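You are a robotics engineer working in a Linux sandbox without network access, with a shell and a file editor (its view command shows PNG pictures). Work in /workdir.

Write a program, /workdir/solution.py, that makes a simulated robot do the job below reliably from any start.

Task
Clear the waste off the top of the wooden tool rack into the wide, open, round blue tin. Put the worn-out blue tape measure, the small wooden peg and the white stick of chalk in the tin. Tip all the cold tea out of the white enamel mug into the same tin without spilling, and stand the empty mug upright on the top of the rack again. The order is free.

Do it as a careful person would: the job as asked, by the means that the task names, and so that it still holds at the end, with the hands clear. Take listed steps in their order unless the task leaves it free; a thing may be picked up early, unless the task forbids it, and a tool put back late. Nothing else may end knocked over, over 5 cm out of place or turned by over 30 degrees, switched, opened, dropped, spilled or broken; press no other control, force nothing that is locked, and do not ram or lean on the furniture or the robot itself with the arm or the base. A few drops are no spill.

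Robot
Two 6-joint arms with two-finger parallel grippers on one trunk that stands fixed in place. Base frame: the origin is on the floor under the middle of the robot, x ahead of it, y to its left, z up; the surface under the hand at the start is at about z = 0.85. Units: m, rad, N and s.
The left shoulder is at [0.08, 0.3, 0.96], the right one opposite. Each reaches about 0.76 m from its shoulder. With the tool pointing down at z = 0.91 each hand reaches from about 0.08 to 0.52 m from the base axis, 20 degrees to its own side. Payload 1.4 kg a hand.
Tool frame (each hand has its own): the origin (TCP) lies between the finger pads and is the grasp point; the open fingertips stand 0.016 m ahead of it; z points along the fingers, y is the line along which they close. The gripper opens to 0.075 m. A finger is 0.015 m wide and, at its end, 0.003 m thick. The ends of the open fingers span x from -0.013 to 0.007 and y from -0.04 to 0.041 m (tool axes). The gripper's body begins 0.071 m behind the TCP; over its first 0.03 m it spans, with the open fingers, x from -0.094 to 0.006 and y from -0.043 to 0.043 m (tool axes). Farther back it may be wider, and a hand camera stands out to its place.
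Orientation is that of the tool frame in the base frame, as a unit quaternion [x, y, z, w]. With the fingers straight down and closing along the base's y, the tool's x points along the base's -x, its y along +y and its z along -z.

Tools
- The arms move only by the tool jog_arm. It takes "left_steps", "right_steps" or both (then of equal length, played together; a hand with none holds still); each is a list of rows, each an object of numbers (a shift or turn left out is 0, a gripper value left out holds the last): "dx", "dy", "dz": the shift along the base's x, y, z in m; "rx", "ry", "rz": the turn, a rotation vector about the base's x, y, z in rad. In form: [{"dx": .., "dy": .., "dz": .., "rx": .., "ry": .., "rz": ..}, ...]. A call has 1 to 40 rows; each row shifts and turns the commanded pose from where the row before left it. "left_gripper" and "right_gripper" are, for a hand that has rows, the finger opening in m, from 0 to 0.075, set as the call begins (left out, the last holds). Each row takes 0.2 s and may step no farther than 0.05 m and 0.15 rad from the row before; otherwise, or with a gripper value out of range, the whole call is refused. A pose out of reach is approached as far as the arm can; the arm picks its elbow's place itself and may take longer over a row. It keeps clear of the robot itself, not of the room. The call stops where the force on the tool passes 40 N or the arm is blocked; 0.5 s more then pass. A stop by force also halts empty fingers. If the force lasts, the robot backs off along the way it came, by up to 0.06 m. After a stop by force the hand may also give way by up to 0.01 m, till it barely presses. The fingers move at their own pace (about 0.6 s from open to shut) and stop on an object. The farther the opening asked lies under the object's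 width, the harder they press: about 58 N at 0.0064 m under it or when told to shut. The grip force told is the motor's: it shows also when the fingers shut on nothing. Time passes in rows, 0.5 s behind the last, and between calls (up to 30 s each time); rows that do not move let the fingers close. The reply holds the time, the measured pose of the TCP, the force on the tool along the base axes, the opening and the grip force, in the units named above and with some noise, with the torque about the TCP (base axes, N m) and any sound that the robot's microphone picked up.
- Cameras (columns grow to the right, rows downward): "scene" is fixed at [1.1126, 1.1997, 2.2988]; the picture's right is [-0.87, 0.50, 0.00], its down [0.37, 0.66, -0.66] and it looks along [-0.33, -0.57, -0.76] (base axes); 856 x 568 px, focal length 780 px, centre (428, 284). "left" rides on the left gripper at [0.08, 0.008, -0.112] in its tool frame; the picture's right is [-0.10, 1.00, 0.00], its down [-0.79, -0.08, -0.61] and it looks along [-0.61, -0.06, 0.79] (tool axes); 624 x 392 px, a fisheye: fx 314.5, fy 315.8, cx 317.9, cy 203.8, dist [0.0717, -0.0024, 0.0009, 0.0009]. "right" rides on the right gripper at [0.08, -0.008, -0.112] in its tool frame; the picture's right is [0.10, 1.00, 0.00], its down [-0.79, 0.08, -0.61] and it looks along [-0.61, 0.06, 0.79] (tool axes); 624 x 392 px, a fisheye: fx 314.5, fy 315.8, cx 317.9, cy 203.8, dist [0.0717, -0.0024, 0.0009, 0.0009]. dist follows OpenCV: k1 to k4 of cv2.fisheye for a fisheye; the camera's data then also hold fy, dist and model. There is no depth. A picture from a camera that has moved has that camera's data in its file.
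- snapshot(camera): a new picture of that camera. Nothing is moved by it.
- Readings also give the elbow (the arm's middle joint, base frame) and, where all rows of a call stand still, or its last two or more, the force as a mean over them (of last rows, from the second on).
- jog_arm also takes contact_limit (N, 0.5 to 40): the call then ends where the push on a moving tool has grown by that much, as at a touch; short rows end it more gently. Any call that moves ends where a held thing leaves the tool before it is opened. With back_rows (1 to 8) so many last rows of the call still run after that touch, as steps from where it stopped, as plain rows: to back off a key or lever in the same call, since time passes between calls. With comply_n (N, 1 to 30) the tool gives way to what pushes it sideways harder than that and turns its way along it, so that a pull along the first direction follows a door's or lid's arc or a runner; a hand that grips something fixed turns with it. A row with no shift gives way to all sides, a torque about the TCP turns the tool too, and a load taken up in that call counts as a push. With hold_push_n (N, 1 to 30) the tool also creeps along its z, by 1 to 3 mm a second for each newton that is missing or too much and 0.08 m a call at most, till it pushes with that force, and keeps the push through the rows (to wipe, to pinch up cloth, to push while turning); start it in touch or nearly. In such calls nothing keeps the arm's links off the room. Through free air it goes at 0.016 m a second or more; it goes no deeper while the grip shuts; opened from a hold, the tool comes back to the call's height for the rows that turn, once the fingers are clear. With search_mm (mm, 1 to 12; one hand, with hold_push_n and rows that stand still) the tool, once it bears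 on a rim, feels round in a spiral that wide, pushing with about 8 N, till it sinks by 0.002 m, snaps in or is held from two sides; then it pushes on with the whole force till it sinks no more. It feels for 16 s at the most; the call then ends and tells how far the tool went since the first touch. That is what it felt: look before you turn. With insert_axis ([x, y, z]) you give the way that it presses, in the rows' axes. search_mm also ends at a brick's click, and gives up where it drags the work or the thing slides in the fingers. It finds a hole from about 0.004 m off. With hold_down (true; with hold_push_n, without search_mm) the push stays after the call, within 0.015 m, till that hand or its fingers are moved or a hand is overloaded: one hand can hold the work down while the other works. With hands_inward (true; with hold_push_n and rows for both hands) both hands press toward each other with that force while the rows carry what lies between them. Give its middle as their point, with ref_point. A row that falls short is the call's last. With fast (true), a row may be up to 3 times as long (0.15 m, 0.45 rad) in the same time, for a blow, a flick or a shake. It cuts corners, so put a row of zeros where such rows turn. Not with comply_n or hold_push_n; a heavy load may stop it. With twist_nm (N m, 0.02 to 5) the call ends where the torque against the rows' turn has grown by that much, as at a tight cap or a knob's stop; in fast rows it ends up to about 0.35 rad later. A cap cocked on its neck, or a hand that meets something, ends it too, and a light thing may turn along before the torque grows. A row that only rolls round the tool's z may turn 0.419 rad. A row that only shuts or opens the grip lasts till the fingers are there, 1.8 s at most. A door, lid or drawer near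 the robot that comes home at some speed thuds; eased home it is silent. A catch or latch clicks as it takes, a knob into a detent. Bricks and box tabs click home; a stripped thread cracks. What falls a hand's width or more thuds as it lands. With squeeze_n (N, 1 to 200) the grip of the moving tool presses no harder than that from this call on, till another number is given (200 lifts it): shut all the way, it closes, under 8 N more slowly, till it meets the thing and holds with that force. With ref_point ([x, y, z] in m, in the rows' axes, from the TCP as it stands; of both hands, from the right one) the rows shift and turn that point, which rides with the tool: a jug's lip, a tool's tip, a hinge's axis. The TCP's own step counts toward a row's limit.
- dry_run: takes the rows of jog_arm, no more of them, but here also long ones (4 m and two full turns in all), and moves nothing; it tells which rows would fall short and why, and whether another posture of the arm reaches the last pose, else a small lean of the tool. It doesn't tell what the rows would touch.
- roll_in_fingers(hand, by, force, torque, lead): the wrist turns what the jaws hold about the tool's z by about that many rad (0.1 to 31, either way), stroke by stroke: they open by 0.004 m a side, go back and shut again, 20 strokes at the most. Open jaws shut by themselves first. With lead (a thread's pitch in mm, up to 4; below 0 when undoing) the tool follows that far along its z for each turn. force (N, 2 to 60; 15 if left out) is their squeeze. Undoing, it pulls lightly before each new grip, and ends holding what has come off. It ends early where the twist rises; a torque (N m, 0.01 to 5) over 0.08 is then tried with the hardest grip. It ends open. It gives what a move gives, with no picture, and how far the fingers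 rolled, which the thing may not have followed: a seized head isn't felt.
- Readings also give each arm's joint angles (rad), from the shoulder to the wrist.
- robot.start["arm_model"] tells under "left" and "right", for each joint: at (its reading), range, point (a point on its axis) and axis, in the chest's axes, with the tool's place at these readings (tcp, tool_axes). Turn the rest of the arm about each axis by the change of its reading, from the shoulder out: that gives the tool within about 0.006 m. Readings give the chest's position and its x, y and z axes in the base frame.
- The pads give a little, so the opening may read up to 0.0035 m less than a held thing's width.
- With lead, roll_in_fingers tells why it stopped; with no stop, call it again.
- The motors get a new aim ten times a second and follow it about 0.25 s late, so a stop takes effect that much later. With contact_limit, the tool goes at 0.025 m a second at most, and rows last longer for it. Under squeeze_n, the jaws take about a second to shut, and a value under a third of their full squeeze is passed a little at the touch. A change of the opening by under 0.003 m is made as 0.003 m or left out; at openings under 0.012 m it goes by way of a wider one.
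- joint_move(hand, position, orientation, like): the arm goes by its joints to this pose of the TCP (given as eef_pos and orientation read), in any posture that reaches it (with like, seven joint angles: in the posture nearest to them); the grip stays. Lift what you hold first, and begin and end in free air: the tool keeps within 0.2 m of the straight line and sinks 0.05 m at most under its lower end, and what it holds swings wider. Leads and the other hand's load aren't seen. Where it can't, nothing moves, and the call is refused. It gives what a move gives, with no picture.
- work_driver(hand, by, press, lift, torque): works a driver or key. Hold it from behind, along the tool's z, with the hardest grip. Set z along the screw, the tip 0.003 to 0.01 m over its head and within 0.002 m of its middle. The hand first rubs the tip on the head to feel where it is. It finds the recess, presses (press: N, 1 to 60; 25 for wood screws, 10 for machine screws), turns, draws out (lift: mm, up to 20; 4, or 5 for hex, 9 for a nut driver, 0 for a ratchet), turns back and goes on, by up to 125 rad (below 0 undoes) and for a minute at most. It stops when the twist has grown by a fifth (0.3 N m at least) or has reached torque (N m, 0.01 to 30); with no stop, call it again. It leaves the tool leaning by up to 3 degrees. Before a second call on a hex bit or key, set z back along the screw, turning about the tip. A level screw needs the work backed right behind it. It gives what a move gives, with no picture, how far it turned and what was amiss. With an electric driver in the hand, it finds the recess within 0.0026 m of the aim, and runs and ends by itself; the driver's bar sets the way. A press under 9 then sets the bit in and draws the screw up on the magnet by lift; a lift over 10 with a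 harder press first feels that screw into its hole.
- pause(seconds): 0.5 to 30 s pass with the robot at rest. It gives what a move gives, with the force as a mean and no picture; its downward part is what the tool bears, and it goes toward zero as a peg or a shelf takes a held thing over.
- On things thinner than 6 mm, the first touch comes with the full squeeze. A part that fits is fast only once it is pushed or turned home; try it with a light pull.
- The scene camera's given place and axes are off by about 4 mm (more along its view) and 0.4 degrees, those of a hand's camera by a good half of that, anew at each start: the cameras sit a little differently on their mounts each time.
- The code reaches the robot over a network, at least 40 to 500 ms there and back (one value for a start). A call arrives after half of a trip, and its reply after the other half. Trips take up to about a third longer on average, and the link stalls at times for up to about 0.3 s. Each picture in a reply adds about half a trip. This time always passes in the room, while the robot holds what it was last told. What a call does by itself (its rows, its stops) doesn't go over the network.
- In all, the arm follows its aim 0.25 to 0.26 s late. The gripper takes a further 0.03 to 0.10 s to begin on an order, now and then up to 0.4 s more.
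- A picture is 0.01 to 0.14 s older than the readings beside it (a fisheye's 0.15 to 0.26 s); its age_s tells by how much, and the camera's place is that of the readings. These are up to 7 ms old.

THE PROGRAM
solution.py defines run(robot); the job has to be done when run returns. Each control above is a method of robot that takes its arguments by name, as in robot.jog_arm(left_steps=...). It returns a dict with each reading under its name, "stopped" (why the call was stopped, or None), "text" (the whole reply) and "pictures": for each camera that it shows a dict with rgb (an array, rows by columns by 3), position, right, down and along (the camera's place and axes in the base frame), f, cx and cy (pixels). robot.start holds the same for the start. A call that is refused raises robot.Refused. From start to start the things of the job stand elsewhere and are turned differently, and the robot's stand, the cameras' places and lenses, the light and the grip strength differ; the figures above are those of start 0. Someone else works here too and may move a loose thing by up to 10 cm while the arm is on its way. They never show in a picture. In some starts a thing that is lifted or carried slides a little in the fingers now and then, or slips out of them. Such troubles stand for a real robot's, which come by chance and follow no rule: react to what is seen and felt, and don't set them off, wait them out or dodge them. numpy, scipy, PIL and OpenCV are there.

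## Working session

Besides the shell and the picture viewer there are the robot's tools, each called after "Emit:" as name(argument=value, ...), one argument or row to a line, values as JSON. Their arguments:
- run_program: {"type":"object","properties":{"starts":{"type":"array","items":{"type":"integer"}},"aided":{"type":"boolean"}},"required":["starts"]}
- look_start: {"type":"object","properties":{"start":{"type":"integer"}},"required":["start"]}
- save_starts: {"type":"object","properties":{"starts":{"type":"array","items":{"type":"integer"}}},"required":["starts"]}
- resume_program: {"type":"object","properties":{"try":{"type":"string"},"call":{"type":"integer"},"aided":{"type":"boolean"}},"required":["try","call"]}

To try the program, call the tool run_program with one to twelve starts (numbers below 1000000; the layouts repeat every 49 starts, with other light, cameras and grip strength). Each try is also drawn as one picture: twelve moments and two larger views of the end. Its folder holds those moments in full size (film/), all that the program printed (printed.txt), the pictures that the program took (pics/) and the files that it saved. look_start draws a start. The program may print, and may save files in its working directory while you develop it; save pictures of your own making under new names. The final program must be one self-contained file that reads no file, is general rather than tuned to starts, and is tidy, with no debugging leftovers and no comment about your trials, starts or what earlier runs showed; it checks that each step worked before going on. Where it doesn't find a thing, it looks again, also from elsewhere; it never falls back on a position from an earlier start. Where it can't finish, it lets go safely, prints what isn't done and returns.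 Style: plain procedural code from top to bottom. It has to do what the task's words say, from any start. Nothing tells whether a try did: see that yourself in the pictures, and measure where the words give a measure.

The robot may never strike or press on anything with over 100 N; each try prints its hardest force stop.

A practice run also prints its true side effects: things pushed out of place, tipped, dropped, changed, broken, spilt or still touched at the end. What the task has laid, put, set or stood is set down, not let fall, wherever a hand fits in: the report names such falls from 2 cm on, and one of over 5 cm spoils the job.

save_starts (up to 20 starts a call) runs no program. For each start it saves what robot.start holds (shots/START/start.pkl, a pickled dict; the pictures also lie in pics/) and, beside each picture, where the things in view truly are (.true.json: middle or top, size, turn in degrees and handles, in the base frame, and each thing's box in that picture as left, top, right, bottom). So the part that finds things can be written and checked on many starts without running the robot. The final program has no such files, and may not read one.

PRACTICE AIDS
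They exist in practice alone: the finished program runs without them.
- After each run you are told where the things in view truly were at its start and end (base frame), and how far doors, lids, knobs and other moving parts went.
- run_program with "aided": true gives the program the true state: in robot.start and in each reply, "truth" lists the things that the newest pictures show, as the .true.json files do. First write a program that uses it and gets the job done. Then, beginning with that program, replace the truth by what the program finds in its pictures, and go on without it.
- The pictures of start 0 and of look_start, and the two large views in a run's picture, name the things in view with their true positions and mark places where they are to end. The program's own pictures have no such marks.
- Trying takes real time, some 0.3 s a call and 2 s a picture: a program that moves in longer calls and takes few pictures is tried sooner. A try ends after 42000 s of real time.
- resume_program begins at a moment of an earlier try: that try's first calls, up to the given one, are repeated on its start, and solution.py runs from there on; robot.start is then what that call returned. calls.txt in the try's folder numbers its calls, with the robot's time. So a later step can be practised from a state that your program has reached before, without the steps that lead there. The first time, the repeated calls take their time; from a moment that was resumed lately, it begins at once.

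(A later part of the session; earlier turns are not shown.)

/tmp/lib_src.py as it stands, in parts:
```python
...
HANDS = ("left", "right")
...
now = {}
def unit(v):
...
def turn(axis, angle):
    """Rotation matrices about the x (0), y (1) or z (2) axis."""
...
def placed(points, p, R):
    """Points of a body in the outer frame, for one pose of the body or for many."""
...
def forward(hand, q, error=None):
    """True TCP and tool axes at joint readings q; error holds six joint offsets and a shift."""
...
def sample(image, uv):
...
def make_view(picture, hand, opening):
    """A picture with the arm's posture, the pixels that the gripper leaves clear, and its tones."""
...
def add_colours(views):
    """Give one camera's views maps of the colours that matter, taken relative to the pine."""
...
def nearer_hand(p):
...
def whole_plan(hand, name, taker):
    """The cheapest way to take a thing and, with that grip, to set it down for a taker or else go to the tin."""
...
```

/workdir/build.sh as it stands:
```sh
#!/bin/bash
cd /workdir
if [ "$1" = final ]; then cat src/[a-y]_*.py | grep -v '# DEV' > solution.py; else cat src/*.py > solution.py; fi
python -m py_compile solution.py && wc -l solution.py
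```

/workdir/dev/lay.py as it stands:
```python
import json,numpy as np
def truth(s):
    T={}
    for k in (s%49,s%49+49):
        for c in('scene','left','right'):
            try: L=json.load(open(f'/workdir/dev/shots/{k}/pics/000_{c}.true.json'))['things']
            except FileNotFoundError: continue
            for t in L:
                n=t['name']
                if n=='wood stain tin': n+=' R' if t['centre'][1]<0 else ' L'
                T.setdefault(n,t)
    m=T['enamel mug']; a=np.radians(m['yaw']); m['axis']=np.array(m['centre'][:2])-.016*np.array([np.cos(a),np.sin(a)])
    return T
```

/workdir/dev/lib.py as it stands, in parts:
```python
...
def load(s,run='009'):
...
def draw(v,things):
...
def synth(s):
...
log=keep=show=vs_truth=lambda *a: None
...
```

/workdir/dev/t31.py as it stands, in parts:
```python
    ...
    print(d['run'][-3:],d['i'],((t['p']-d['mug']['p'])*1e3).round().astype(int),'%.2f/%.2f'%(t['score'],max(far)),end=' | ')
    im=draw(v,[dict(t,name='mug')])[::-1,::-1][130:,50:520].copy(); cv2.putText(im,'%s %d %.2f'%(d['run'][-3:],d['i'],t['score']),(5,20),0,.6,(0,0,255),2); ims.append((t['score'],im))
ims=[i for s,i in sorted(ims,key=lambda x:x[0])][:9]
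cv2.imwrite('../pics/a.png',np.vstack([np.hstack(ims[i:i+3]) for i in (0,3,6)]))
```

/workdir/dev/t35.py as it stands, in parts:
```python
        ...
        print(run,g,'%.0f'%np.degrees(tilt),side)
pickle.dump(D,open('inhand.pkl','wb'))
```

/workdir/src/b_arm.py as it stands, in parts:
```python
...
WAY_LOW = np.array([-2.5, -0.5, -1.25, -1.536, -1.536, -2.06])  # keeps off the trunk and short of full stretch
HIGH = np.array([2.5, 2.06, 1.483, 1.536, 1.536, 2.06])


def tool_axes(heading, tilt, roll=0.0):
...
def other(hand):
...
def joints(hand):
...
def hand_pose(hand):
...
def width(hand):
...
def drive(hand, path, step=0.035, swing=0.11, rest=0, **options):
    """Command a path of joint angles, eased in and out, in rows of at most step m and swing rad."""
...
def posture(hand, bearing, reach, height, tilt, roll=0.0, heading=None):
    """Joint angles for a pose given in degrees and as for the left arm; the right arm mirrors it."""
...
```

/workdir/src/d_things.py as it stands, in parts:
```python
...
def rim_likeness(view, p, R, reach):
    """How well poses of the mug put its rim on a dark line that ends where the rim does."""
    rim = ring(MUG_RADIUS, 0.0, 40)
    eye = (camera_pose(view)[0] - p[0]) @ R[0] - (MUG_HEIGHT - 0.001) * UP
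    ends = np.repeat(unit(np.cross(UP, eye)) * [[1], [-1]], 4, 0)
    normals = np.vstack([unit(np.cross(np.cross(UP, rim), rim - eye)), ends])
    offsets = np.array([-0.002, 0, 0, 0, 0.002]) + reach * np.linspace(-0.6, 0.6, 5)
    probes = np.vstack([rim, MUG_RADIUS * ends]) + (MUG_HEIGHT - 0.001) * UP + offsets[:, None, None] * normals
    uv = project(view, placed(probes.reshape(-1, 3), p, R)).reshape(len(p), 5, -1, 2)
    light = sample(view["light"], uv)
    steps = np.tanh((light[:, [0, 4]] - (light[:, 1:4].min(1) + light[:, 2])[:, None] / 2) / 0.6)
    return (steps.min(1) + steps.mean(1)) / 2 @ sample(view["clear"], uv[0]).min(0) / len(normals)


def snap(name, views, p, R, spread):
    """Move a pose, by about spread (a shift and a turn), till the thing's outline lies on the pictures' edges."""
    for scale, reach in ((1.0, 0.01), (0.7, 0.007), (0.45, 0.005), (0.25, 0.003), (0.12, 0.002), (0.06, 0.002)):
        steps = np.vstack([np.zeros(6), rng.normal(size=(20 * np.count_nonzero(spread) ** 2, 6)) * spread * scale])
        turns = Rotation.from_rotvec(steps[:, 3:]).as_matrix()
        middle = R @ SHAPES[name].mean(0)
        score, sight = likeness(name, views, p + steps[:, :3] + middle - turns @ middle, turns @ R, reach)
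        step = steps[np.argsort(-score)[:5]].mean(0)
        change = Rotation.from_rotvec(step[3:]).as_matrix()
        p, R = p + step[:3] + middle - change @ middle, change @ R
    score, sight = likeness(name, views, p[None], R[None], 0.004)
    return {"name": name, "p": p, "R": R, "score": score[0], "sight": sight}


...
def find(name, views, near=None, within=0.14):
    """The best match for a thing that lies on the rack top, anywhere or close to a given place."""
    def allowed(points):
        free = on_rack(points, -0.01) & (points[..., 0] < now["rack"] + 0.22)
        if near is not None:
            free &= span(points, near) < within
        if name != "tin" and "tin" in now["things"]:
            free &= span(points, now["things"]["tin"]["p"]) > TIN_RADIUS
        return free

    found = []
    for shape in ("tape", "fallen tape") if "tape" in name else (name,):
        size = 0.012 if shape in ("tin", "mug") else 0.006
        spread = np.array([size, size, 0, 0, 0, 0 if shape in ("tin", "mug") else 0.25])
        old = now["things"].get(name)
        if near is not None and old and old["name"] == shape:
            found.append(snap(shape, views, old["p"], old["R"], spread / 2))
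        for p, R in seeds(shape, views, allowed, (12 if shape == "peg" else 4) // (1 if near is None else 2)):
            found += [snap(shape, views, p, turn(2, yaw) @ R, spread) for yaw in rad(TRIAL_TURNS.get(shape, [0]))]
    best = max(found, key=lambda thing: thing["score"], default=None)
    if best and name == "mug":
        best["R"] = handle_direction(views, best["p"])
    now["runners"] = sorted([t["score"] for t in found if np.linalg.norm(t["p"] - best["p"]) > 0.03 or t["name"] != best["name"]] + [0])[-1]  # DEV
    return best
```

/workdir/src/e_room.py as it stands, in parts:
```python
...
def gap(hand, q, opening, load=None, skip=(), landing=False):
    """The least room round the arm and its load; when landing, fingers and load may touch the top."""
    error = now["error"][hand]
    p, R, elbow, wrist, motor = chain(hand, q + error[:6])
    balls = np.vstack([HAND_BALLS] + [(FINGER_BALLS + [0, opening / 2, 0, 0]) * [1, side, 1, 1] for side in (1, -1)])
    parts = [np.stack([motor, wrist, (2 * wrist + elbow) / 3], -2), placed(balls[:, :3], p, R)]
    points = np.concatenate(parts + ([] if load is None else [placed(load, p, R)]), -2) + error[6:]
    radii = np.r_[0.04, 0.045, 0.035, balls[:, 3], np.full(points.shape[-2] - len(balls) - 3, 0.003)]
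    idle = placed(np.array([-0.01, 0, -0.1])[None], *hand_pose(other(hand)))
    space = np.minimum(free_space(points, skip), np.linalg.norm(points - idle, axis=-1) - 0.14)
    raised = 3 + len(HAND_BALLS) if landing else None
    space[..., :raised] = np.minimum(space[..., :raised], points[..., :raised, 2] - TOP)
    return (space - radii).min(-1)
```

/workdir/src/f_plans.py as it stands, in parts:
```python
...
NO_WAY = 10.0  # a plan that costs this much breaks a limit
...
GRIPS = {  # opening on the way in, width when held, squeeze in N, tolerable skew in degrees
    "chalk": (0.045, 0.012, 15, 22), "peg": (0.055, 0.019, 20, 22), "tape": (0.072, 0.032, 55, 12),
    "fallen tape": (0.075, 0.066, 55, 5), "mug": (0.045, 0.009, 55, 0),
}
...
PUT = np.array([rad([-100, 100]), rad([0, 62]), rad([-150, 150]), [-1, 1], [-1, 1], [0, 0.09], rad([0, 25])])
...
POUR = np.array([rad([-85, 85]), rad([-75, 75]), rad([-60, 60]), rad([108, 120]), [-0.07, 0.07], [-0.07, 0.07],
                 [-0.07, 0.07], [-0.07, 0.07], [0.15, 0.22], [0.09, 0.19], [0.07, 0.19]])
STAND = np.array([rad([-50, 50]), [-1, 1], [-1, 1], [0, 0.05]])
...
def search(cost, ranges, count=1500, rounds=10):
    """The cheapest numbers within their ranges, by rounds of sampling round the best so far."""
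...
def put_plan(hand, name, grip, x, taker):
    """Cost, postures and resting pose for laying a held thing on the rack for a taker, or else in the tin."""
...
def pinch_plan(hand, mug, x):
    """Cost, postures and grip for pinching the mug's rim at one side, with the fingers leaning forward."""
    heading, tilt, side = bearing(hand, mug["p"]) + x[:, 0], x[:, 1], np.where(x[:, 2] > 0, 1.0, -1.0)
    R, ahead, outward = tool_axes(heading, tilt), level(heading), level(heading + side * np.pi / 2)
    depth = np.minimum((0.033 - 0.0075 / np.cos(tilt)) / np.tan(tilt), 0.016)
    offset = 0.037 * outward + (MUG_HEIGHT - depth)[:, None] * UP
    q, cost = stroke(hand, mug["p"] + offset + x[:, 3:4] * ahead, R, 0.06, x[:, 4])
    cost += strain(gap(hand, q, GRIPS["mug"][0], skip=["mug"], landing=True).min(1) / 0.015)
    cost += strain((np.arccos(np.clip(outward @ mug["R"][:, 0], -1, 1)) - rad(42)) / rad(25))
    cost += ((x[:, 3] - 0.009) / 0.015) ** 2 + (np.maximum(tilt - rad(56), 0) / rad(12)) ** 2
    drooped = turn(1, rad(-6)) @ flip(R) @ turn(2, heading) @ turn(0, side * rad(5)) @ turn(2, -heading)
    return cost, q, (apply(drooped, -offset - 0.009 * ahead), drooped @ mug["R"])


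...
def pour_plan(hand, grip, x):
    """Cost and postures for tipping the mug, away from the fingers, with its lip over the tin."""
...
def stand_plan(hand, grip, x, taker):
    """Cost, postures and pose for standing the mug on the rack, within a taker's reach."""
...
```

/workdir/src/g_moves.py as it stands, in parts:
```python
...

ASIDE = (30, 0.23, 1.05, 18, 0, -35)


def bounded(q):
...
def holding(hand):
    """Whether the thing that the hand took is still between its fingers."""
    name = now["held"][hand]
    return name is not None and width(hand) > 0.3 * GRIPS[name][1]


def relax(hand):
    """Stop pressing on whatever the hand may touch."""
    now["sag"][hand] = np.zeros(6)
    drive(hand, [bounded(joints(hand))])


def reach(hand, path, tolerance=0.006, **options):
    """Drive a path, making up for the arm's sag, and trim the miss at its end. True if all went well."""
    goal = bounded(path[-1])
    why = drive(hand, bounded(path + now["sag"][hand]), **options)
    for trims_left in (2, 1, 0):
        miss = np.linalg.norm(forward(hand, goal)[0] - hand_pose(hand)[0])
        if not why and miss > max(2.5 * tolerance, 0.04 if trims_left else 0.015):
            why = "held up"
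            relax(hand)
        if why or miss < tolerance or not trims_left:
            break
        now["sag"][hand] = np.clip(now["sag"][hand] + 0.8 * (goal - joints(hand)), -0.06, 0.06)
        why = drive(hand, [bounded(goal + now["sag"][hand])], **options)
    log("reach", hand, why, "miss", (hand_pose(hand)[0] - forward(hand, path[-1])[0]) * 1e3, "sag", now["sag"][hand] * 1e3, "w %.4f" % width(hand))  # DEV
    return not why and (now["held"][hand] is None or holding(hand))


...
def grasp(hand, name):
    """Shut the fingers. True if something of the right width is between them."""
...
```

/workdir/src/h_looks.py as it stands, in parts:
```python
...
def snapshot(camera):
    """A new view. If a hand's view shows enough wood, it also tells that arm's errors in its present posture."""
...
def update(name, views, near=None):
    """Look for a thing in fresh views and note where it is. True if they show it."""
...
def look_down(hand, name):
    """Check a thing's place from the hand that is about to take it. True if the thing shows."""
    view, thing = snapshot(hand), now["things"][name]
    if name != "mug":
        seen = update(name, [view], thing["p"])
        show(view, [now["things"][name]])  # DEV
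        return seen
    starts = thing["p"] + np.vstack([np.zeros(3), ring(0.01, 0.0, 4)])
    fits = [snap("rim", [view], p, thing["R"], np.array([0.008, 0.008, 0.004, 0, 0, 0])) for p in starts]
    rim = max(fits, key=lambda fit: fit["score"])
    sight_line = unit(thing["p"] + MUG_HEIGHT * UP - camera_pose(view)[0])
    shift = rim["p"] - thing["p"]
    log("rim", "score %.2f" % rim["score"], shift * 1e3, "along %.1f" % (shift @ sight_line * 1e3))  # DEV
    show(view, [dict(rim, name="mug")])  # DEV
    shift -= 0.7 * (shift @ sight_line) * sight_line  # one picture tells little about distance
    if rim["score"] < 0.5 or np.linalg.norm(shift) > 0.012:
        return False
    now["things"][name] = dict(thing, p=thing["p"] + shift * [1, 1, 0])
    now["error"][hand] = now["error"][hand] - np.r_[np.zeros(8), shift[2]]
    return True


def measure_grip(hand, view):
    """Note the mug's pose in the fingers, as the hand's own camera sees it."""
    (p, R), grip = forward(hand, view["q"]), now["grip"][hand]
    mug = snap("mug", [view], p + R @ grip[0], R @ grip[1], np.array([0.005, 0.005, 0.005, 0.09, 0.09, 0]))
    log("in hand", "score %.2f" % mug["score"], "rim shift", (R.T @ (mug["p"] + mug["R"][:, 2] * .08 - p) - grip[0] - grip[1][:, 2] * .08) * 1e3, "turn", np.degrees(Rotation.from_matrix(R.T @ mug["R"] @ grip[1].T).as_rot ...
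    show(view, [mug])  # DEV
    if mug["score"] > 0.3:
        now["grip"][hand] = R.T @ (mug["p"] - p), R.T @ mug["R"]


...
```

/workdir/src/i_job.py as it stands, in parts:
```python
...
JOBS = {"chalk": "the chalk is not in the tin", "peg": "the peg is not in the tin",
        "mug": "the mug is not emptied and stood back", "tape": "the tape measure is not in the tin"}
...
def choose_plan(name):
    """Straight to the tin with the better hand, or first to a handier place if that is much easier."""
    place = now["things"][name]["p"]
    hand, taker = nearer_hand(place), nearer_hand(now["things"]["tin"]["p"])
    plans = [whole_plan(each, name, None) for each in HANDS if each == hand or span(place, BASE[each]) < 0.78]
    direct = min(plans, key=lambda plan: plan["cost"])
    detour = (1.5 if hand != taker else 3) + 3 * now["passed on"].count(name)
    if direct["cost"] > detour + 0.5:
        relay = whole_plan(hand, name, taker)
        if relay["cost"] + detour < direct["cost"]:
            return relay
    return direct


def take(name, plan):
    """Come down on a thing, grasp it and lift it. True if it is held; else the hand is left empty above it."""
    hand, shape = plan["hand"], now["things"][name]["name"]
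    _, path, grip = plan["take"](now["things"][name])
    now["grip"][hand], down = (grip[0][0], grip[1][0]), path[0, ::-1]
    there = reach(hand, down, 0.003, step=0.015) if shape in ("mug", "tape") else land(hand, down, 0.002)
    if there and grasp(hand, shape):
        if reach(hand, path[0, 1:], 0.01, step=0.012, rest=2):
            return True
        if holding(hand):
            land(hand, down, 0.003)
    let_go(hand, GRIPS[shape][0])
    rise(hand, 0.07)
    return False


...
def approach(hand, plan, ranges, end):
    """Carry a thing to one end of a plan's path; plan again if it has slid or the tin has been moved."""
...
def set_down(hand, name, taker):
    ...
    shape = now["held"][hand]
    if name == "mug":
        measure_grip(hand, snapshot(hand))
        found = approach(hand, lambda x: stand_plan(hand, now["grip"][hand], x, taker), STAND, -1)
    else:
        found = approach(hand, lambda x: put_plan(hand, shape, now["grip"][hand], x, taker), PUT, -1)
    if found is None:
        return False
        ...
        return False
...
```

```bash
cd /workdir; python - <<'EOF'
def sub(f,a,b):
    s=open(f).read(); assert s.count(a)==1,(f,a); open(f,'w').write(s.replace(a,b))
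f='src/d_things.py'
sub(f,'''def snap(name, views, p, R, spread):
    """Move a pose, by about spread (a shift and a turn), till the thing's outline lies on the pictures' edges."""
''','''def snap(name, views, p, R, moves):
    """Change a pose, by about the given moves (shifts with turns), till its outline lies on the pictures' edges."""
    moves = moves[moves.any(1)]
''')
sub(f,'rng.normal(size=(20 * np.count_nonzero(spread) ** 2, 6)) * spread * scale','rng.normal(size=(20 * len(moves) ** 2, len(moves))) @ moves * scale')
sub(f,'spread = np.array([size, size, 0, 0, 0, 0 if shape in ("tin", "mug") else 0.25])','moves = np.diag([size, size, 0, 0, 0, 0 if shape in ("tin", "mug") else 0.25])')
sub(f,'old["R"], spread / 2)','old["R"], moves / 2)')
sub(f,'turn(2, yaw) @ R, spread)','turn(2, yaw) @ R, moves)')
sub(f,'''    return (steps.min(1) + steps.mean(1)) / 2 @ sample(view["clear"], uv[0]).min(0) / len(normals)
''','''    shown = np.r_[(rim @ eye > 0) | (eye[2] > 0.012), np.ones(len(ends))]
    return (steps.min(1) + steps.mean(1)) / 2 @ (sample(view["clear"], uv[0]).min(0) * shown) / shown.sum()
''')
sub('src/h_looks.py','np.array([0.008, 0.008, 0.004, 0, 0, 0])','np.diag([0.008, 0.008, 0.004, 0, 0, 0])')
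EOF
cat > dev/t36.py <<'EOF'
from lib import *
D=pickle.load(open('inhand.pkl','rb')); ims=[]
def fit(view,grip,k=1.0):
    p,R=forward(view['hand'],view['q']); mp,mR=p+R@grip[0],R@grip[1]
    turns=np.array([0.1*R[:,1],0.08*unit(np.cross(R[:,1],mR[:,2]))])
    moves=np.vstack([np.c_[R.T*[[.006],[.001],[.006]],np.zeros((3,3))],np.c_[np.cross(turns,mp+0.03*mR[:,2]-p),turns]])
    m=max((snap('mug',[view],mp,mR,moves*s) for s in (1,1,2,2)),key=lambda m:m['score'])
    return m,(R.T@(m['p']-p),R.T@m['R'])
for d in D:
    now.update(pine=d['pine'],mount=d['mount'],error=d['error']); g0=d['grip']; print(d['run'][-7:],'%.0f'%d['tilt'],end=' ')
    for i,k in list(zip(d['idx'],d['views']))[:4]:
        v=add_colours([make_view({a:b for a,b in k.items() if a not in('things','opening','hand')},k['hand'],k['opening'])])[0]
        m,g=fit(v,g0)
        top=lambda g:g[0]+.08*g[1][:,2]
        print('| %.2f'%m['score'],((top(g)-top(g0))@np.c_[g0[1][:,2],np.cross([0,1,0],g0[1][:,2])]*1e3).round().astype(int),np.degrees(Rotation.from_matrix(g[1]@g0[1].T).as_rotvec()).round().astype(int),end=' ')
        im=draw(v,[m])[::-1,::-1][130:,130:560].copy(); cv2.putText(im,'%s %d %.2f'%(d['run'][-3:],i,m['score']),(5,20),0,.6,(0,0,255),2); ims.append((m['score'],im))
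    print()
ims=[i for s,i in sorted(ims,key=lambda x:x[0])][:12]
cv2.imwrite('../pics/a.png',np.vstack([np.hstack(ims[i:i+3]) for i in (0,3,6,9)]))
EOF
cd dev; time python t36.py
```

```text
_start1 54 | 0.65 [13  9] [-2 -2  2] | 0.98 [14  5] [-2 -4  2] 
start98 62 | 0.75 [5 9] [ 0 -2  0] | 1.02 [6 5] [ 0 -4  0] 
tart100 73 | 0.82 [0 1] [-2 -4  4] | 0.87 [2 5] [ 0 -5  0] 
tart107 56 | 0.73 [2 9] [ 1  0 -2] 
tart107 65 | 0.87 [-4 10] [0 6 0] | 0.81 [-4 10] [0 6 0] 
tart116 53 | 0.86 [0 7] [ 1  5 -1] | 0.96 [2 4] [0 2 0] 
tart120 52 | 1.00 [-2  2] [-1  4  1] 
tart120 52 | 1.09 [-3  7] [0 4 0] | 0.93 [-3  9] [-1  4  1] 
tart125 58 | 0.92 [2 7] [0 6 0] | 0.96 [4 1] [0 2 0] 
tart107 64 | 0.97 [-30  22] [-8  2 16] | 1.19 [-31  16] [-8  2 16] | 0.77 [-39  12] [-8 -9 18] | 1.30 [-33  14] [-9  2 18] 
tart107 49 | 1.04 [-6 15] [ 1  8 -1] | 0.87 [-6 14] [0 6 0] 
tart107 67 | 1.08 [-6 10] [0 0 1] | 1.08 [-5 10] [-1 -1  1] | 0.86 [-5 11] [-1  0  2] | 1.02 [-5  7] [-1 -3  2] 
tart131 57 | 1.08 [1 8] [ 0  1 -1] | 0.91 [0 5] [ 1  3 -1] | 0.85 [0 8] [ 1  3 -2] | 1.13 [-3 13] [ 1  2 -1] 
real	0m13.524s
user	0m13.472s
sys	0m0.248s
```

View /workdir/pics/a.png

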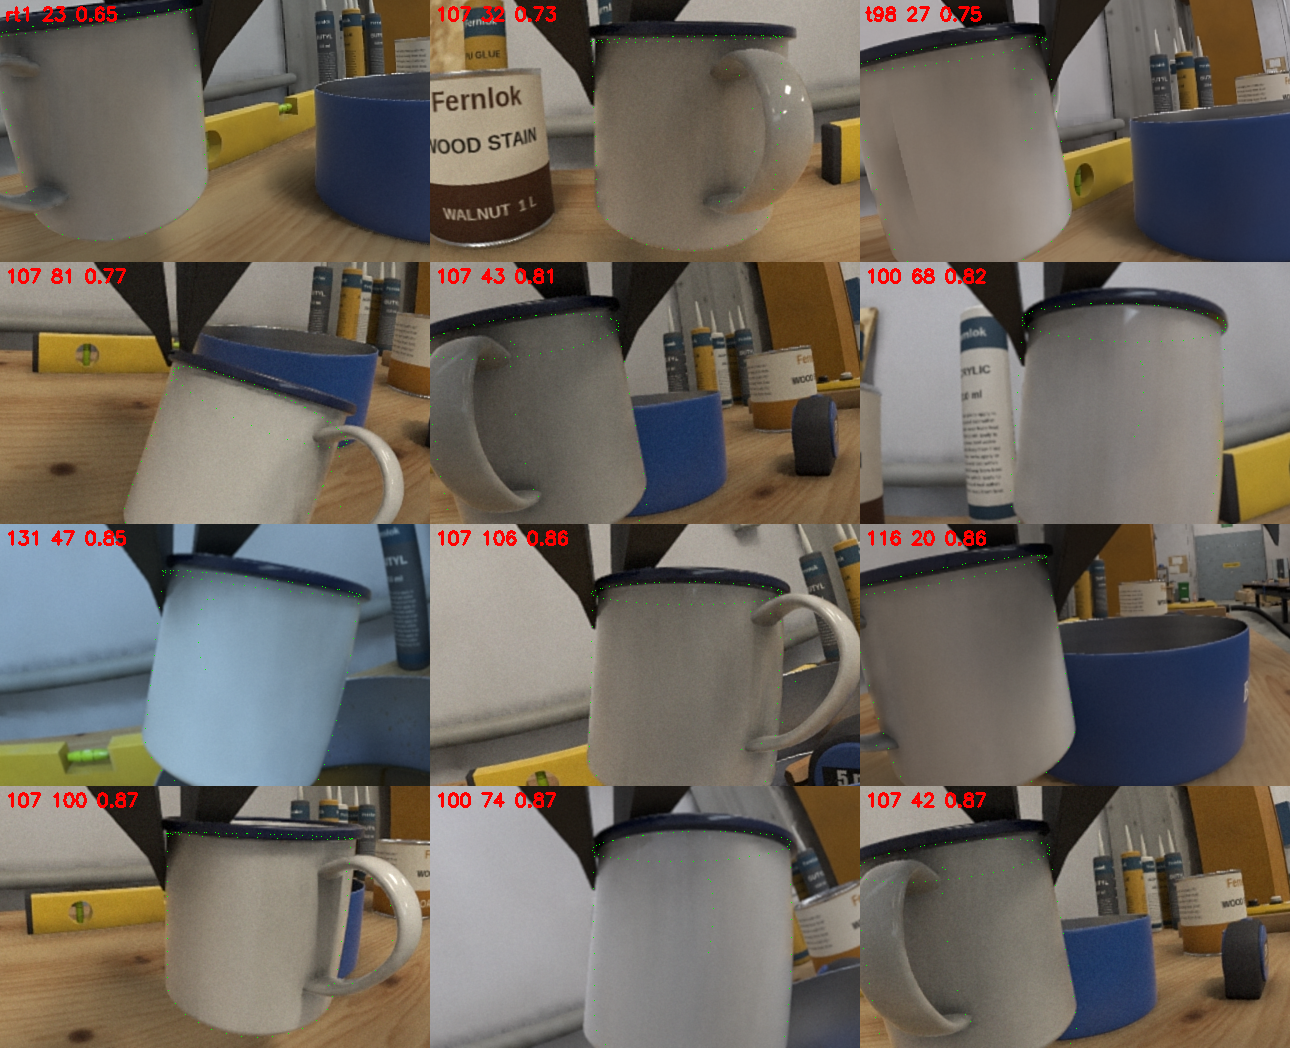

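```bash
cd /workdir; python - <<'EOF'
def sub(f,a,b):
    s=open(f).read(); assert s.count(a)==1,(f,a); open(f,'w').write(s.replace(a,b))
sub('src/g_moves.py','''ASIDE = (30, 0.23, 1.05, 18, 0, -35)
''','''MUG_SAG = np.array([0.0, -0.028, -0.012, -0.035, 0.0, 0.0])  # about how far the joints give under the mug
''')
sub('src/b_arm.py','''HIGH = np.array([2.5, 2.06, 1.483, 1.536, 1.536, 2.06])
''','''HIGH = np.array([2.5, 2.06, 1.483, 1.536, 1.536, 2.06])
ASIDE = (30, 0.23, 1.05, 18, 0, -35)  # where a hand waits while the other one works
''')
sub('src/e_room.py','''    idle = placed(np.array([-0.01, 0, -0.1])[None], *hand_pose(other(hand)))
''','''    idle = placed(np.array([[-0.01, 0, -0.1]]), *forward(other(hand), posture(other(hand), *ASIDE)))
''')
f='src/g_moves.py'
s=open(f).read(); a=s.index('def relax'); b=s.index('    log("reach"')
open(f,'w').write(s[:a]+'''def relax(hand, sag):
    """Stop pressing on whatever the hand may touch."""
    now["sag"][hand] = sag
    drive(hand, [bounded(joints(hand) + sag)])


def reach(hand, path, tolerance=0.006, **options):
    """Drive a path, making up for the arm's sag, and trim the miss at its end. True if all went well."""
    goal, sag = bounded(path[-1]), now["sag"][hand]
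    why = drive(hand, bounded(path + sag), **options)
    for trims_left in (2, 1, 0):
        miss = hand_pose(hand)[0] - forward(hand, goal)[0]
        beyond_sag = np.linalg.norm(np.r_[miss[:2], max(miss[2], 0)])
        if not why and beyond_sag > max(2.5 * tolerance, 0.045 if trims_left else 0.018):
            why = "held up"
            relax(hand, sag)
        if why or np.linalg.norm(miss) < tolerance or not trims_left:
            break
        now["sag"][hand] = np.clip(now["sag"][hand] + 0.8 * (goal - joints(hand)), -0.07, 0.07)
        why = drive(hand, [bounded(goal + now["sag"][hand])], **options)
'''+s[b:])
sub(f,'''    relax(hand)
    now["held"]''','''    relax(hand, np.zeros(6))
    now["held"]''')
sub('src/i_job.py','''    if there and grasp(hand, shape):
''','''    if there and grasp(hand, shape):
        now["sag"][hand] = MUG_SAG * {"mug": 1.0, "tape": 0.5}.get(name, 0.0)
''')
sub('src/i_job.py','''    measure_grip(hand, snapshot(hand))
    found = approach(hand, lambda x: pour_plan(hand, now["grip"][hand], x), POUR, 0)
    if found is None:
        return False
''','''    measure_grip(hand, snapshot(hand))
    found = firm(hand) and approach(hand, lambda x: pour_plan(hand, now["grip"][hand], x), POUR, 0)
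    if not (found and firm(hand)):
        return False
''')
sub('src/g_moves.py','''def relax(''','''def firm(hand):
    """Whether the fingers still enclose the mug's thick rim, and don't just hold it by their tips."""
    return width(hand) > 0.0055


def relax(''')
sub('src/g_moves.py','return name is not None and width(hand) > 0.3 * GRIPS[name][1]','return name is not None and width(hand) > 0.2 * GRIPS[name][1]')
f='src/h_looks.py'
sub(f,'''    (p, R), grip = forward(hand, view["q"]), now["grip"][hand]
    mug = snap("mug", [view], p + R @ grip[0], R @ grip[1], np.array([0.005, 0.005, 0.005, 0.09, 0.09, 0]))
''','''    (p, R), grip = forward(hand, view["q"]), now["grip"][hand]
    place, axes = p + R @ grip[0], R @ grip[1]
    slides = np.c_[R.T * [[0.006], [0.001], [0.006]], np.zeros((3, 3))]
    pivots = np.array([0.1 * R[:, 1], 0.08 * unit(np.cross(R[:, 1], axes[:, 2]))])
    moves = np.vstack([slides, np.c_[np.cross(pivots, place + 0.03 * axes[:, 2] - p), pivots]])
    mug = max((snap("mug", [view], place, axes, size * moves) for size in (1, 1, 2, 2)), key=lambda fit: fit["score"])
''')
sub(f,'if mug["score"] > 0.3:','if mug["score"] > 0.45:')
f='src/f_plans.py'
sub(f,'np.minimum((0.033 - 0.0075 / np.cos(tilt)) / np.tan(tilt), 0.016)','np.minimum((0.033 - 0.0075 / np.cos(tilt)) / np.tan(tilt) + 0.003, 0.016)')
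sub(f,'-offset - 0.009 * ahead)','-offset - 0.003 * ahead)')
EOF
grep -h "reach.*w 0.00[0-3]" runs/*/log.txt | awk '{print $NF}' | sort | uniq -c; grep -h "grasp" runs/*/log.txt | awk '{print $4,$6}' | sort | awk '{a[$1]=a[$1]" "$2} END{for(k in a) print k,a[k]}'
cat > dev/t37.py <<'EOF'
from lib import *
for s in range(int(sys.argv[1]),49,2):
    synth(s); now['passed on']=[]; t0=time.time(); line=''
    for n in JOBS:
        line+=' | '+n
        for k in range(3):
            P=choose_plan(n); line+=' %s%s%.1f'%(P['hand'][0],'>'+P['taker'][0] if P['taker'] else '',P['cost'])
            c,q,g=P['take'](now['things'][n]); g=(g[0][0],g[1][0])
            if n=='mug': line+='(%.0f)'%np.degrees(np.arccos(-forward(P['hand'],q[0,0])[1][2,2]))
            if P['cost']>=NO_WAY: break
            now['passed on'].append(n)
            if not P['taker'] and n!='mug': f=lambda x: put_plan(P['hand'],n,g,x,None)
            elif n=='mug': f=lambda x: stand_plan(P['hand'],g,x,P['taker'] or P['hand'])
            else: f=lambda x: put_plan(P['hand'],n,g,x,P['taker'])
            x,c=search(lambda x:f(x)[0],STAND if n=='mug' else PUT); p,R=f(x)[2]
            now['things'][n]=dict(name=n,p=p[0],R=R[0])
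            if not P['taker']: break
    print(s,line,flush=True)
EOF
cd dev; (OMP_NUM_THREADS=1 python t37.py 0 > /tmp/p0.txt 2>&1 &) ; OMP_NUM_THREADS=1 timeout 570 python t37.py 1 > /tmp/p1.txt 2>&1; sleep 5; sort -n /tmp/p0.txt /tmp/p1.txt
```

```text
      1 0.0000
      3 0.0033
      6 0.0036
tape  0.0317 0.0318 0.0318 0.0320 0.0320 0.0321 0.0323 0.0326 0.0326 0.0326
chalk  0.0109 0.0110 0.0111 0.0111 0.0111 0.0111 0.0111 0.0112 0.0112 0.0112
peg  0.0164 0.0189 0.0189 0.0189 0.0189 0.0190 0.0190 0.0190 0.0190 0.0191 0.0191 0.0191 0.0192 0.0192 0.0192
mug  0.0078 0.0081 0.0084 0.0084 0.0087 0.0088 0.0090 0.0094 0.0096 0.0097 0.0099 0.0099 0.0102 0.0104 0.0104 0.0105
0  | chalk l1.3 | peg l1.2 | mug l1.3(62) | tape l2.9
1  | chalk l1.2 | peg l1.2 | mug l0.6(55) | tape r2.7
2  | chalk r0.9 | peg r6.6 | mug l>r3.3(71) r0.6(55) | tape r1.9
3  | chalk r2.3 | peg l3.7 | mug l>r1.2(54) r0.7(57) | tape r2.1
4  | chalk l1.2 | peg l1.2 | mug l0.5(55) | tape r1.2
5  | chalk r1.0 | peg l2.2 | mug r0.6(57) | tape r1.7
6  | chalk l0.5 | peg l0.7 | mug l0.6(56) | tape r2.0
7  | chalk r0.4 | peg l1.0 | mug l0.6(57) | tape r1.1
8  | chalk r2.7 | peg l3.0 | mug l2.1(62) | tape r1.6
9  | chalk r1.3 | peg l>r3.1 r1.5 | mug l>r0.6(56) r0.6(57) | tape r1.3
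10  | chalk r1.3 | peg l2.6 | mug l>r0.3(56) r0.6(55) | tape r2.0
11  | chalk r0.4 | peg l>r0.6 r0.6 | mug l>r0.2(48) r0.6(57) | tape r1.3
12  | chalk l0.3 | peg l0.9 | mug l0.6(56) | tape r1.3
13  | chalk l2.2 | peg l2.5 | mug l1.5(60) | tape r1.3
14  | chalk l1.4 | peg l0.9 | mug l0.6(57) | tape r1.4
15  | chalk r0.6 | peg l1.0 | mug l0.7(56) | tape r1.7
16  | chalk r2.4 | peg l3.0 | mug l1.8(58) | tape r1.4
17  | chalk r2.1 | peg r2.7 | mug l>r0.4(57) r0.8(59) | tape r1.6
18  | chalk l0.5 | peg l0.7 | mug l0.6(55) | tape r3.0
19  | chalk l1.2 | peg l1.3 | mug l0.9(60) | tape r1.8
20  | chalk l0.2 | peg l0.6 | mug l0.9(62) | tape r1.5
21  | chalk r1.1 | peg l>r0.8 r0.6 | mug r1.7(66) | tape r1.5
22  | chalk r0.9 | peg l>r0.4 r0.8 | mug l>r0.2(55) r0.6(56) | tape r1.5
23  | chalk l0.9 | peg l1.0 | mug l0.5(53) | tape r1.7
24  | chalk l0.3 | peg l0.6 | mug l0.6(57) | tape r1.2
25  | chalk l1.2 | peg l1.3 | mug l4.7(72) | tape r2.1
26  | chalk r2.5 | peg r2.1 | mug l>r0.5(60) r0.7(57) | tape r1.7
27  | chalk r1.1 | peg l>r0.2 r0.7 | mug r0.8(58) | tape r2.9
28  | chalk l0.4 | peg l0.7 | mug l0.6(53) | tape r1.5
29  | chalk l0.5 | peg l0.8 | mug l0.5(55) | tape l1.6
30  | chalk r0.8 | peg l1.9 | mug l0.9(57) | tape r1.1
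31  | chalk l0.6 | peg l0.5 | mug l0.6(56) | tape r2.1
32  | chalk r0.2 | peg r0.9 | mug r0.8(60) | tape r0.8
33  | chalk r1.2 | peg l>r0.6 r1.0 | mug r0.6(55) | tape r2.4
34  | chalk l>r0.6 r0.9 | peg l>r0.4 r1.0 | mug l>r0.2(54) r0.5(56) | tape r1.4
35  | chalk l1.1 | peg l1.2 | mug l0.7(57) | tape r2.6
36  | chalk r1.7 | peg l>r0.5 r0.9 | mug l>r0.2(56) r0.5(56) | tape r1.4
37  | chalk r0.9 | peg r1.8 | mug l2.0(59) | tape r1.5
38  | chalk r0.9 | peg l2.1 | mug l1.5(58) | tape r1.6
39  | chalk r0.3 | peg r1.8 | mug r1.1(63) | tape r1.7
40  | chalk r0.7 | peg l1.9 | mug l0.7(57) | tape r1.3
41  | chalk l0.3 | peg l0.8 | mug l1.0(61) | tape r1.6
42  | chalk r0.7 | peg l>r1.0 r0.7 | mug l>r0.3(55) r0.5(53) | tape r1.8
43  | chalk r1.2 | peg l2.2 | mug l0.9(58) | tape r1.2
45  | chalk l2.4 | peg l1.6 | mug l0.6(56) | tape r2.6
47  | chalk l1.7 | peg l1.6 | mug l0.7(56) | tape r0.8
```

```bash
cd /workdir; ./build.sh; cd dev; cat > t38.py <<'EOF'
from lib import *
log=lambda *a: print(*a)
for s in (2,3,25):
    synth(s); now['passed on']=[]
    print(s,{n:(t['p'][:2]*100).round().tolist()+[int(np.degrees(np.arctan2(t['R'][1,0],t['R'][0,0])))] for n,t in now['things'].items()},now['rack'])
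    n='mug' if s==25 else 'peg'
    for h in HANDS:
        for tk in (None,nearer_hand(now['things']['tin']['p'])):
            P=whole_plan(h,n,tk); print('   take part %.1f'%P['take'](now['things'][n])[0][0])
    if s==2:
        m=now['things'].pop('mug'); choose_plan('peg')
EOF
python t38.py | cut -c1-200
```

```text
1345 solution.py
2 {'tin': [61.0, -16.0, 67], 'mug': [79.0, 16.0, 32], 'chalk': [51.0, 9.0, -125], 'peg': [65.0, 8.0, -110], 'tape': [66.0, -34.0, 21]} 0.7
   take part 3.8
   take part 3.8
   take part 5.5
   take part 5.4
3 {'tin': [65.0, -7.0, -95], 'mug': [67.0, 15.0, 9], 'chalk': [55.0, 13.0, 36], 'peg': [58.0, 34.0, 69], 'tape': [57.0, -27.0, -113]} 0.7
   take part 3.0
   take part 0.7
   take part 50.8
   take part 50.8
25 {'tin': [58.0, -2.0, -88], 'mug': [80.0, 21.0, 79], 'chalk': [51.0, 18.0, -171], 'peg': [61.0, 29.0, -145], 'tape': [67.0, -26.0, 159]} 0.7
   take part 3.6
   take part 3.3
   take part 76.6
   take part 76.6
```

Emit:
run_program(
  starts=[100,74,98,123,107,83],
)

```text
start 100: the program ran to its end; ended at 385 s after 166 calls; force stops 0; side effects: none; picture: runs/013_start100/film.png
truly, at the start (base frame, m): tape measure middle [0.663, -0.338, 0.883], turned 21.0 degrees; biscuit tin middle [0.609, -0.165, 0.892], turned 67.0 degrees; chalk stick middle [0.507, 0.091, 0.856], turned -125.0 degrees; beech peg middle [0.647, 0.085, 0.859], turned -110.0 degrees; enamel mug middle [0.799, 0.169, 0.89], turned 32.0 degrees; tool rack top top [0.7, -0.2, 0.85], turned -90.0 degrees; wood stain tin middle [0.718, -0.49, 0.912], turned -90.0 degrees; crane pendant in button middle [0.514, -0.69, 0.909], slid to -0.0 (shut 0.0, open 0.004); wood screw box middle [0.53, -0.15, 0.525], turned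 -91.0 degrees; crane pendant out button middle [0.566, -0.69, 0.909], slid to -0.0 (shut 0.0, open 0.004); wood stain tin middle [0.82, 0.37, 0.912], turned -60.0 degrees; crane pendant middle [0.6, -0.69, 0.875], turned -90.0 degrees; crane pendant down button middle [0.618, -0.69, 0.909], slid to -0.0 (shut 0.0, open 0.004)
truly, at the end (base frame, m): tape measure middle [0.604, -0.193, 0.887], turned 57.0 degrees; biscuit tin middle [0.609, -0.165, 0.892], turned 67.0 degrees; chalk stick middle [0.576, -0.158, 0.86], turned -163.0 degrees; enamel mug middle [0.509, 0.028, 0.89], turned 43.0 degrees; tool rack top top [0.7, -0.2, 0.85], turned -90.0 degrees; crane pendant in button middle [0.514, -0.69, 0.909], slid to -0.0 (shut 0.0, open 0.004); crane pendant out button middle [0.566, -0.69, 0.909], slid to -0.0 (shut 0.0, open 0.004)
truly, parts that move: crane pendant in button slides from 0 (shut) to 4 (open) mm: -0 at the start, -0 to -0 on the way, -0 at the end; crane pendant out button slides from 0 (shut) to 4 (open) mm: -0 at the start, -0 to -0 on the way, -0 at the end; crane pendant down button slides from 0 (shut) to 4 (open) mm: -0 at the start, -0 to -0 on the way, -0 at the end; crane pendant up button slides from 0 (shut) to 4 (open) mm: -0 at the start, -0 to -0 on the way, -0 at the end; crane pendant stop switch turns from 0 (shut) to 90 (open) degrees: 0 at the start, 0 to 0 on the way, 0 at the end

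start 74: the program ran to its end; ended at 338 s after 144 calls; force stops 0; side effects: none; picture: runs/013_start74/film.png
truly, at the start (base frame, m): tape measure middle [0.667, -0.256, 0.883], turned 159.0 degrees; biscuit tin middle [0.576, -0.025, 0.892], turned -88.0 degrees; chalk stick middle [0.512, 0.182, 0.856], turned -171.0 degrees; beech peg middle [0.61, 0.287, 0.859], turned -145.0 degrees; enamel mug middle [0.801, 0.229, 0.89], turned 79.0 degrees; tool rack top top [0.7, -0.15, 0.85], turned -90.0 degrees; wood stain tin middle [0.714, -0.44, 0.912], turned -90.0 degrees; crane pendant in button middle [0.514, -0.64, 0.909], slid to -0.0 (shut 0.0, open 0.004); crane pendant out button middle [0.566, -0.64, 0.909], slid to -0.0 (shut 0.0, open 0.004); crane pendant middle [0.6, -0.64, 0.875], turned -90.0 degrees; crane pendant down button middle [0.618, -0.64, 0.909], slid to -0.0 (shut 0.0, open 0.004); wood screw box middle [0.53, -0.1, 0.525], turned -91.0 degrees; crane pendant up button middle [0.67, -0.64, 0.909], slid to -0.0 (shut 0.0, open 0.004); wood stain tin middle [0.82, 0.42, 0.912], turned -60.0 degrees
truly, at the end (base frame, m): tape measure middle [0.6, -0.007, 0.887], turned -117.0 degrees; biscuit tin middle [0.576, -0.025, 0.892], turned -88.0 degrees; beech peg middle [0.556, -0.04, 0.863], turned 147.0 degrees; enamel mug middle [0.574, 0.254, 0.89], turned 91.0 degrees; tool rack top top [0.7, -0.15, 0.85], turned -90.0 degrees; crane pendant in button middle [0.514, -0.64, 0.909], slid to -0.0 (shut 0.0, open 0.004); crane pendant out button middle [0.566, -0.64, 0.909], slid to -0.0 (shut 0.0, open 0.004)
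truly, parts that move: crane pendant in button slides from 0 (shut) to 4 (open) mm: -0 at the start, -0 to -0 on the way, -0 at the end; crane pendant out button slides from 0 (shut) to 4 (open) mm: -0 at the start, -0 to -0 on the way, -0 at the end; crane pendant down button slides from 0 (shut) to 4 (open) mm: -0 at the start, -0 to -0 on the way, -0 at the end; crane pendant up button slides from 0 (shut) to 4 (open) mm: -0 at the start, -0 to -0 on the way, -0 at the end; crane pendant stop switch turns from 0 (shut) to 90 (open) degrees: 0 at the start, 0 to 0 on the way, 0 at the end

start 98: the program ran to its end; ended at 527 s after 241 calls; force stops 0; side effects: tape measure was dropped, not set down; tape measure was let fall 11 cm into its place; picture: runs/013_start98/film.png
truly, at the start (base frame, m): tape measure middle [0.49, -0.189, 0.883], turned -81.0 degrees; biscuit tin middle [0.625, 0.077, 0.892], turned -91.0 degrees; chalk stick middle [0.5, 0.211, 0.856], turned 177.0 degrees; beech peg middle [0.608, 0.386, 0.859], turned 4.0 degrees; enamel mug middle [0.735, 0.277, 0.89], turned -76.0 degrees; tool rack top top [0.65, -0.1, 0.85], turned -90.0 degrees; wood stain tin middle [0.62, -0.346, 0.912], turned -90.0 degrees; crane pendant in button middle [0.464, -0.59, 0.909], slid to -0.0 (shut 0.0, open 0.004); crane pendant out button middle [0.516, -0.59, 0.909], slid to -0.0 (shut 0.0, open 0.004); crane pendant middle [0.55, -0.59, 0.875], turned -90.0 degrees; crane pendant down button middle [0.568, -0.59, 0.909], slid to -0.0 (shut 0.0, open 0.004); crane pendant up button middle [0.62, -0.59, 0.909], slid to -0.0 (shut 0.0, open 0.004); wood stain tin middle [0.77, 0.47, 0.912], turned -60.0 degrees; crane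 pendant stop switch middle [0.682, -0.59, 0.915], turned to 0.0 degrees (shut 0.0, open 90.0)
truly, at the end (base frame, m): tape measure middle [0.516, 0.292, 0.866], turned 19.0 degrees; biscuit tin middle [0.625, 0.077, 0.892], turned -91.0 degrees; beech peg middle [0.599, 0.05, 0.863], turned -4.0 degrees; enamel mug middle [0.613, 0.283, 0.89], turned -37.0 degrees; tool rack top top [0.65, -0.1, 0.85], turned -90.0 degrees; crane pendant in button middle [0.464, -0.59, 0.909], slid to -0.0 (shut 0.0, open 0.004); crane pendant out button middle [0.516, -0.59, 0.909], slid to -0.0 (shut 0.0, open 0.004); crane pendant down button middle [0.568, -0.59, 0.909], slid to -0.0 (shut 0.0, open 0.004); crane pendant middle [0.55, -0.59, 0.875], turned -90.0 degrees; wood stain tin middle [0.62, -0.346, 0.912], turned -90.0 degrees; crane pendant up button middle [0.62, -0.59, 0.909], slid to -0.0 (shut 0.0, open 0.004)
truly, parts that move: crane pendant in button slides from 0 (shut) to 4 (open) mm: -0 at the start, -0 to -0 on the way, -0 at the end; crane pendant out button slides from 0 (shut) to 4 (open) mm: -0 at the start, -0 to -0 on the way, -0 at the end; crane pendant down button slides from 0 (shut) to 4 (open) mm: -0 at the start, -0 to -0 on the way, -0 at the end; crane pendant up button slides from 0 (shut) to 4 (open) mm: -0 at the start, -0 to -0 on the way, -0 at the end; crane pendant stop switch turns from 0 (shut) to 90 (open) degrees: 0 at the start, 0 to 0 on the way, 0 at the end
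Not done: the tape measure is not in the tin

start 123: the program ran to its end; ended at 373 s after 147 calls; force stops 0; side effects: none; picture: runs/013_start123/film.png
truly, at the start (base frame, m): tape measure middle [0.667, -0.256, 0.883], turned 159.0 degrees; biscuit tin middle [0.576, -0.025, 0.892], turned -88.0 degrees; chalk stick middle [0.512, 0.182, 0.856], turned -171.0 degrees; beech peg middle [0.61, 0.287, 0.859], turned -145.0 degrees; enamel mug middle [0.801, 0.229, 0.89], turned 79.0 degrees; tool rack top top [0.7, -0.15, 0.85], turned -90.0 degrees; wood stain tin middle [0.714, -0.44, 0.912], turned -90.0 degrees; crane pendant in button middle [0.514, -0.64, 0.909], slid to -0.0 (shut 0.0, open 0.004); crane pendant out button middle [0.566, -0.64, 0.909], slid to -0.0 (shut 0.0, open 0.004); crane pendant middle [0.6, -0.64, 0.875], turned -90.0 degrees; crane pendant down button middle [0.618, -0.64, 0.909], slid to -0.0 (shut 0.0, open 0.004); crane pendant up button middle [0.67, -0.64, 0.909], slid to -0.0 (shut 0.0, open 0.004); wood screw box middle [0.53, -0.1, 0.525], turned -91.0 degrees; wood stain tin middle [0.82, 0.42, 0.912], turned -60.0 degrees
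truly, at the end (base frame, m): tape measure middle [0.583, -0.021, 0.895], turned -133.0 degrees; biscuit tin middle [0.576, -0.025, 0.892], turned -88.0 degrees; enamel mug middle [0.576, 0.255, 0.89], turned 102.0 degrees; tool rack top top [0.7, -0.15, 0.85], turned -90.0 degrees; crane pendant in button middle [0.514, -0.64, 0.909], slid to -0.0 (shut 0.0, open 0.004); crane pendant out button middle [0.566, -0.64, 0.909], slid to -0.0 (shut 0.0, open 0.004); crane pendant down button middle [0.618, -0.64, 0.909], slid to -0.0 (shut 0.0, open 0.004)
truly, parts that move: crane pendant in button slides from 0 (shut) to 4 (open) mm: -0 at the start, -0 to -0 on the way, -0 at the end; crane pendant out button slides from 0 (shut) to 4 (open) mm: -0 at the start, -0 to -0 on the way, -0 at the end; crane pendant down button slides from 0 (shut) to 4 (open) mm: -0 at the start, -0 to -0 on the way, -0 at the end; crane pendant up button slides from 0 (shut) to 4 (open) mm: -0 at the start, -0 to -0 on the way, -0 at the end; crane pendant stop switch turns from 0 (shut) to 90 (open) degrees: 0 at the start, 0 to 0 on the way, 0 at the end

start 107: the program ran to its end; ended at 395 s after 188 calls; force stops 0; side effects: dirty mug tipped; spilled 123 ml or g; something was spilt; picture: runs/013_start107/film.png
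truly, at the start (base frame, m): tape measure middle [0.496, -0.244, 0.883], turned -79.0 degrees; biscuit tin middle [0.646, -0.131, 0.892], turned -6.0 degrees; chalk stick middle [0.528, 0.07, 0.856], turned -123.0 degrees; beech peg middle [0.577, 0.172, 0.859], turned -38.0 degrees; enamel mug middle [0.699, 0.262, 0.89], turned -177.0 degrees; wood stain tin middle [0.621, -0.44, 0.912], turned -90.0 degrees; crane pendant in button middle [0.514, -0.64, 0.909], slid to -0.0 (shut 0.0, open 0.004); crane pendant out button middle [0.566, -0.64, 0.909], slid to -0.0 (shut 0.0, open 0.004); crane pendant middle [0.6, -0.64, 0.875], turned -90.0 degrees; crane pendant down button middle [0.618, -0.64, 0.909], slid to -0.0 (shut 0.0, open 0.004); wood screw box middle [0.53, -0.1, 0.525], turned -91.0 degrees; crane pendant up button middle [0.67, -0.64, 0.909], slid to -0.0 (shut 0.0, open 0.004); wood stain tin middle [0.82, 0.42, 0.912], turned -60.0 degrees
truly, at the end (base frame, m): tape measure middle [0.616, -0.144, 0.887], turned -161.0 degrees; biscuit tin middle [0.646, -0.131, 0.892], turned -6.0 degrees; beech peg middle [0.687, -0.175, 0.863], turned 69.0 degrees; crane pendant in button middle [0.514, -0.64, 0.909], slid to -0.0 (shut 0.0, open 0.004); wood stain tin middle [0.621, -0.44, 0.912], turned -90.0 degrees; crane pendant out button middle [0.566, -0.64, 0.909], slid to -0.0 (shut 0.0, open 0.004); crane pendant down button middle [0.618, -0.64, 0.909], slid to -0.0 (shut 0.0, open 0.004); crane pendant middle [0.6, -0.64, 0.875], turned -90.0 degrees
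truly, parts that move: crane pendant in button slides from 0 (shut) to 4 (open) mm: -0 at the start, -0 to -0 on the way, -0 at the end; crane pendant out button slides from 0 (shut) to 4 (open) mm: -0 at the start, -0 to -0 on the way, -0 at the end; crane pendant down button slides from 0 (shut) to 4 (open) mm: -0 at the start, -0 to -0 on the way, -0 at the end; crane pendant up button slides from 0 (shut) to 4 (open) mm: -0 at the start, -0 to -0 on the way, -0 at the end; crane pendant stop switch turns from 0 (shut) to 90 (open) degrees: 0 at the start, 0 to 0 on the way, 0 at the end
Not done: the mug is not emptied and stood back

start 83: the program ran to its end; ended at 581 s after 232 calls; force stops 0; side effects: none; picture: runs/013_start83/film.png
truly, at the start (base frame, m): tape measure middle [0.468, -0.234, 0.883], turned 55.0 degrees; biscuit tin middle [0.635, -0.174, 0.892], turned -92.0 degrees; chalk stick middle [0.482, 0.31, 0.856], turned -110.0 degrees; beech peg middle [0.408, 0.286, 0.859], turned 137.0 degrees; enamel mug middle [0.661, 0.168, 0.89], turned -102.0 degrees; tool rack top top [0.65, -0.2, 0.85], turned -90.0 degrees; wood stain tin middle [0.62, -0.408, 0.912], turned -90.0 degrees; wood stain tin middle [0.77, 0.37, 0.912], turned -60.0 degrees; crane pendant out button middle [0.516, -0.69, 0.909], slid to -0.0 (shut 0.0, open 0.004); spirit level middle [0.78, -0.15, 0.876], turned 88.0 degrees; crane pendant middle [0.55, -0.69, 0.875], turned -90.0 degrees; crane pendant down button middle [0.568, -0.69, 0.909], slid to -0.0 (shut 0.0, open 0.004)
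truly, at the end (base frame, m): tape measure middle [0.59, -0.184, 0.887], turned 21.0 degrees; biscuit tin middle [0.635, -0.174, 0.892], turned -92.0 degrees; chalk stick middle [0.656, -0.239, 0.86], turned -143.0 degrees; enamel mug middle [0.462, 0.038, 0.89], turned -138.0 degrees; tool rack top top [0.65, -0.2, 0.85], turned -90.0 degrees; crane pendant in button middle [0.464, -0.69, 0.909], slid to -0.0 (shut 0.0, open 0.004); wood stain tin middle [0.62, -0.408, 0.912], turned -90.0 degrees; crane pendant out button middle [0.516, -0.69, 0.909], slid to -0.0 (shut 0.0, open 0.004); crane pendant down button middle [0.568, -0.69, 0.909], slid to -0.0 (shut 0.0, open 0.004); crane pendant middle [0.55, -0.69, 0.875], turned -90.0 degrees
truly, parts that move: crane pendant out button slides from 0 (shut) to 4 (open) mm: -0 at the start, -0 to -0 on the way, -0 at the end; crane pendant down button slides from 0 (shut) to 4 (open) mm: -0 at the start, -0 to -0 on the way, -0 at the end; crane pendant in button slides from 0 (shut) to 4 (open) mm: -0 at the start, -0 to -0 on the way, -0 at the end
```

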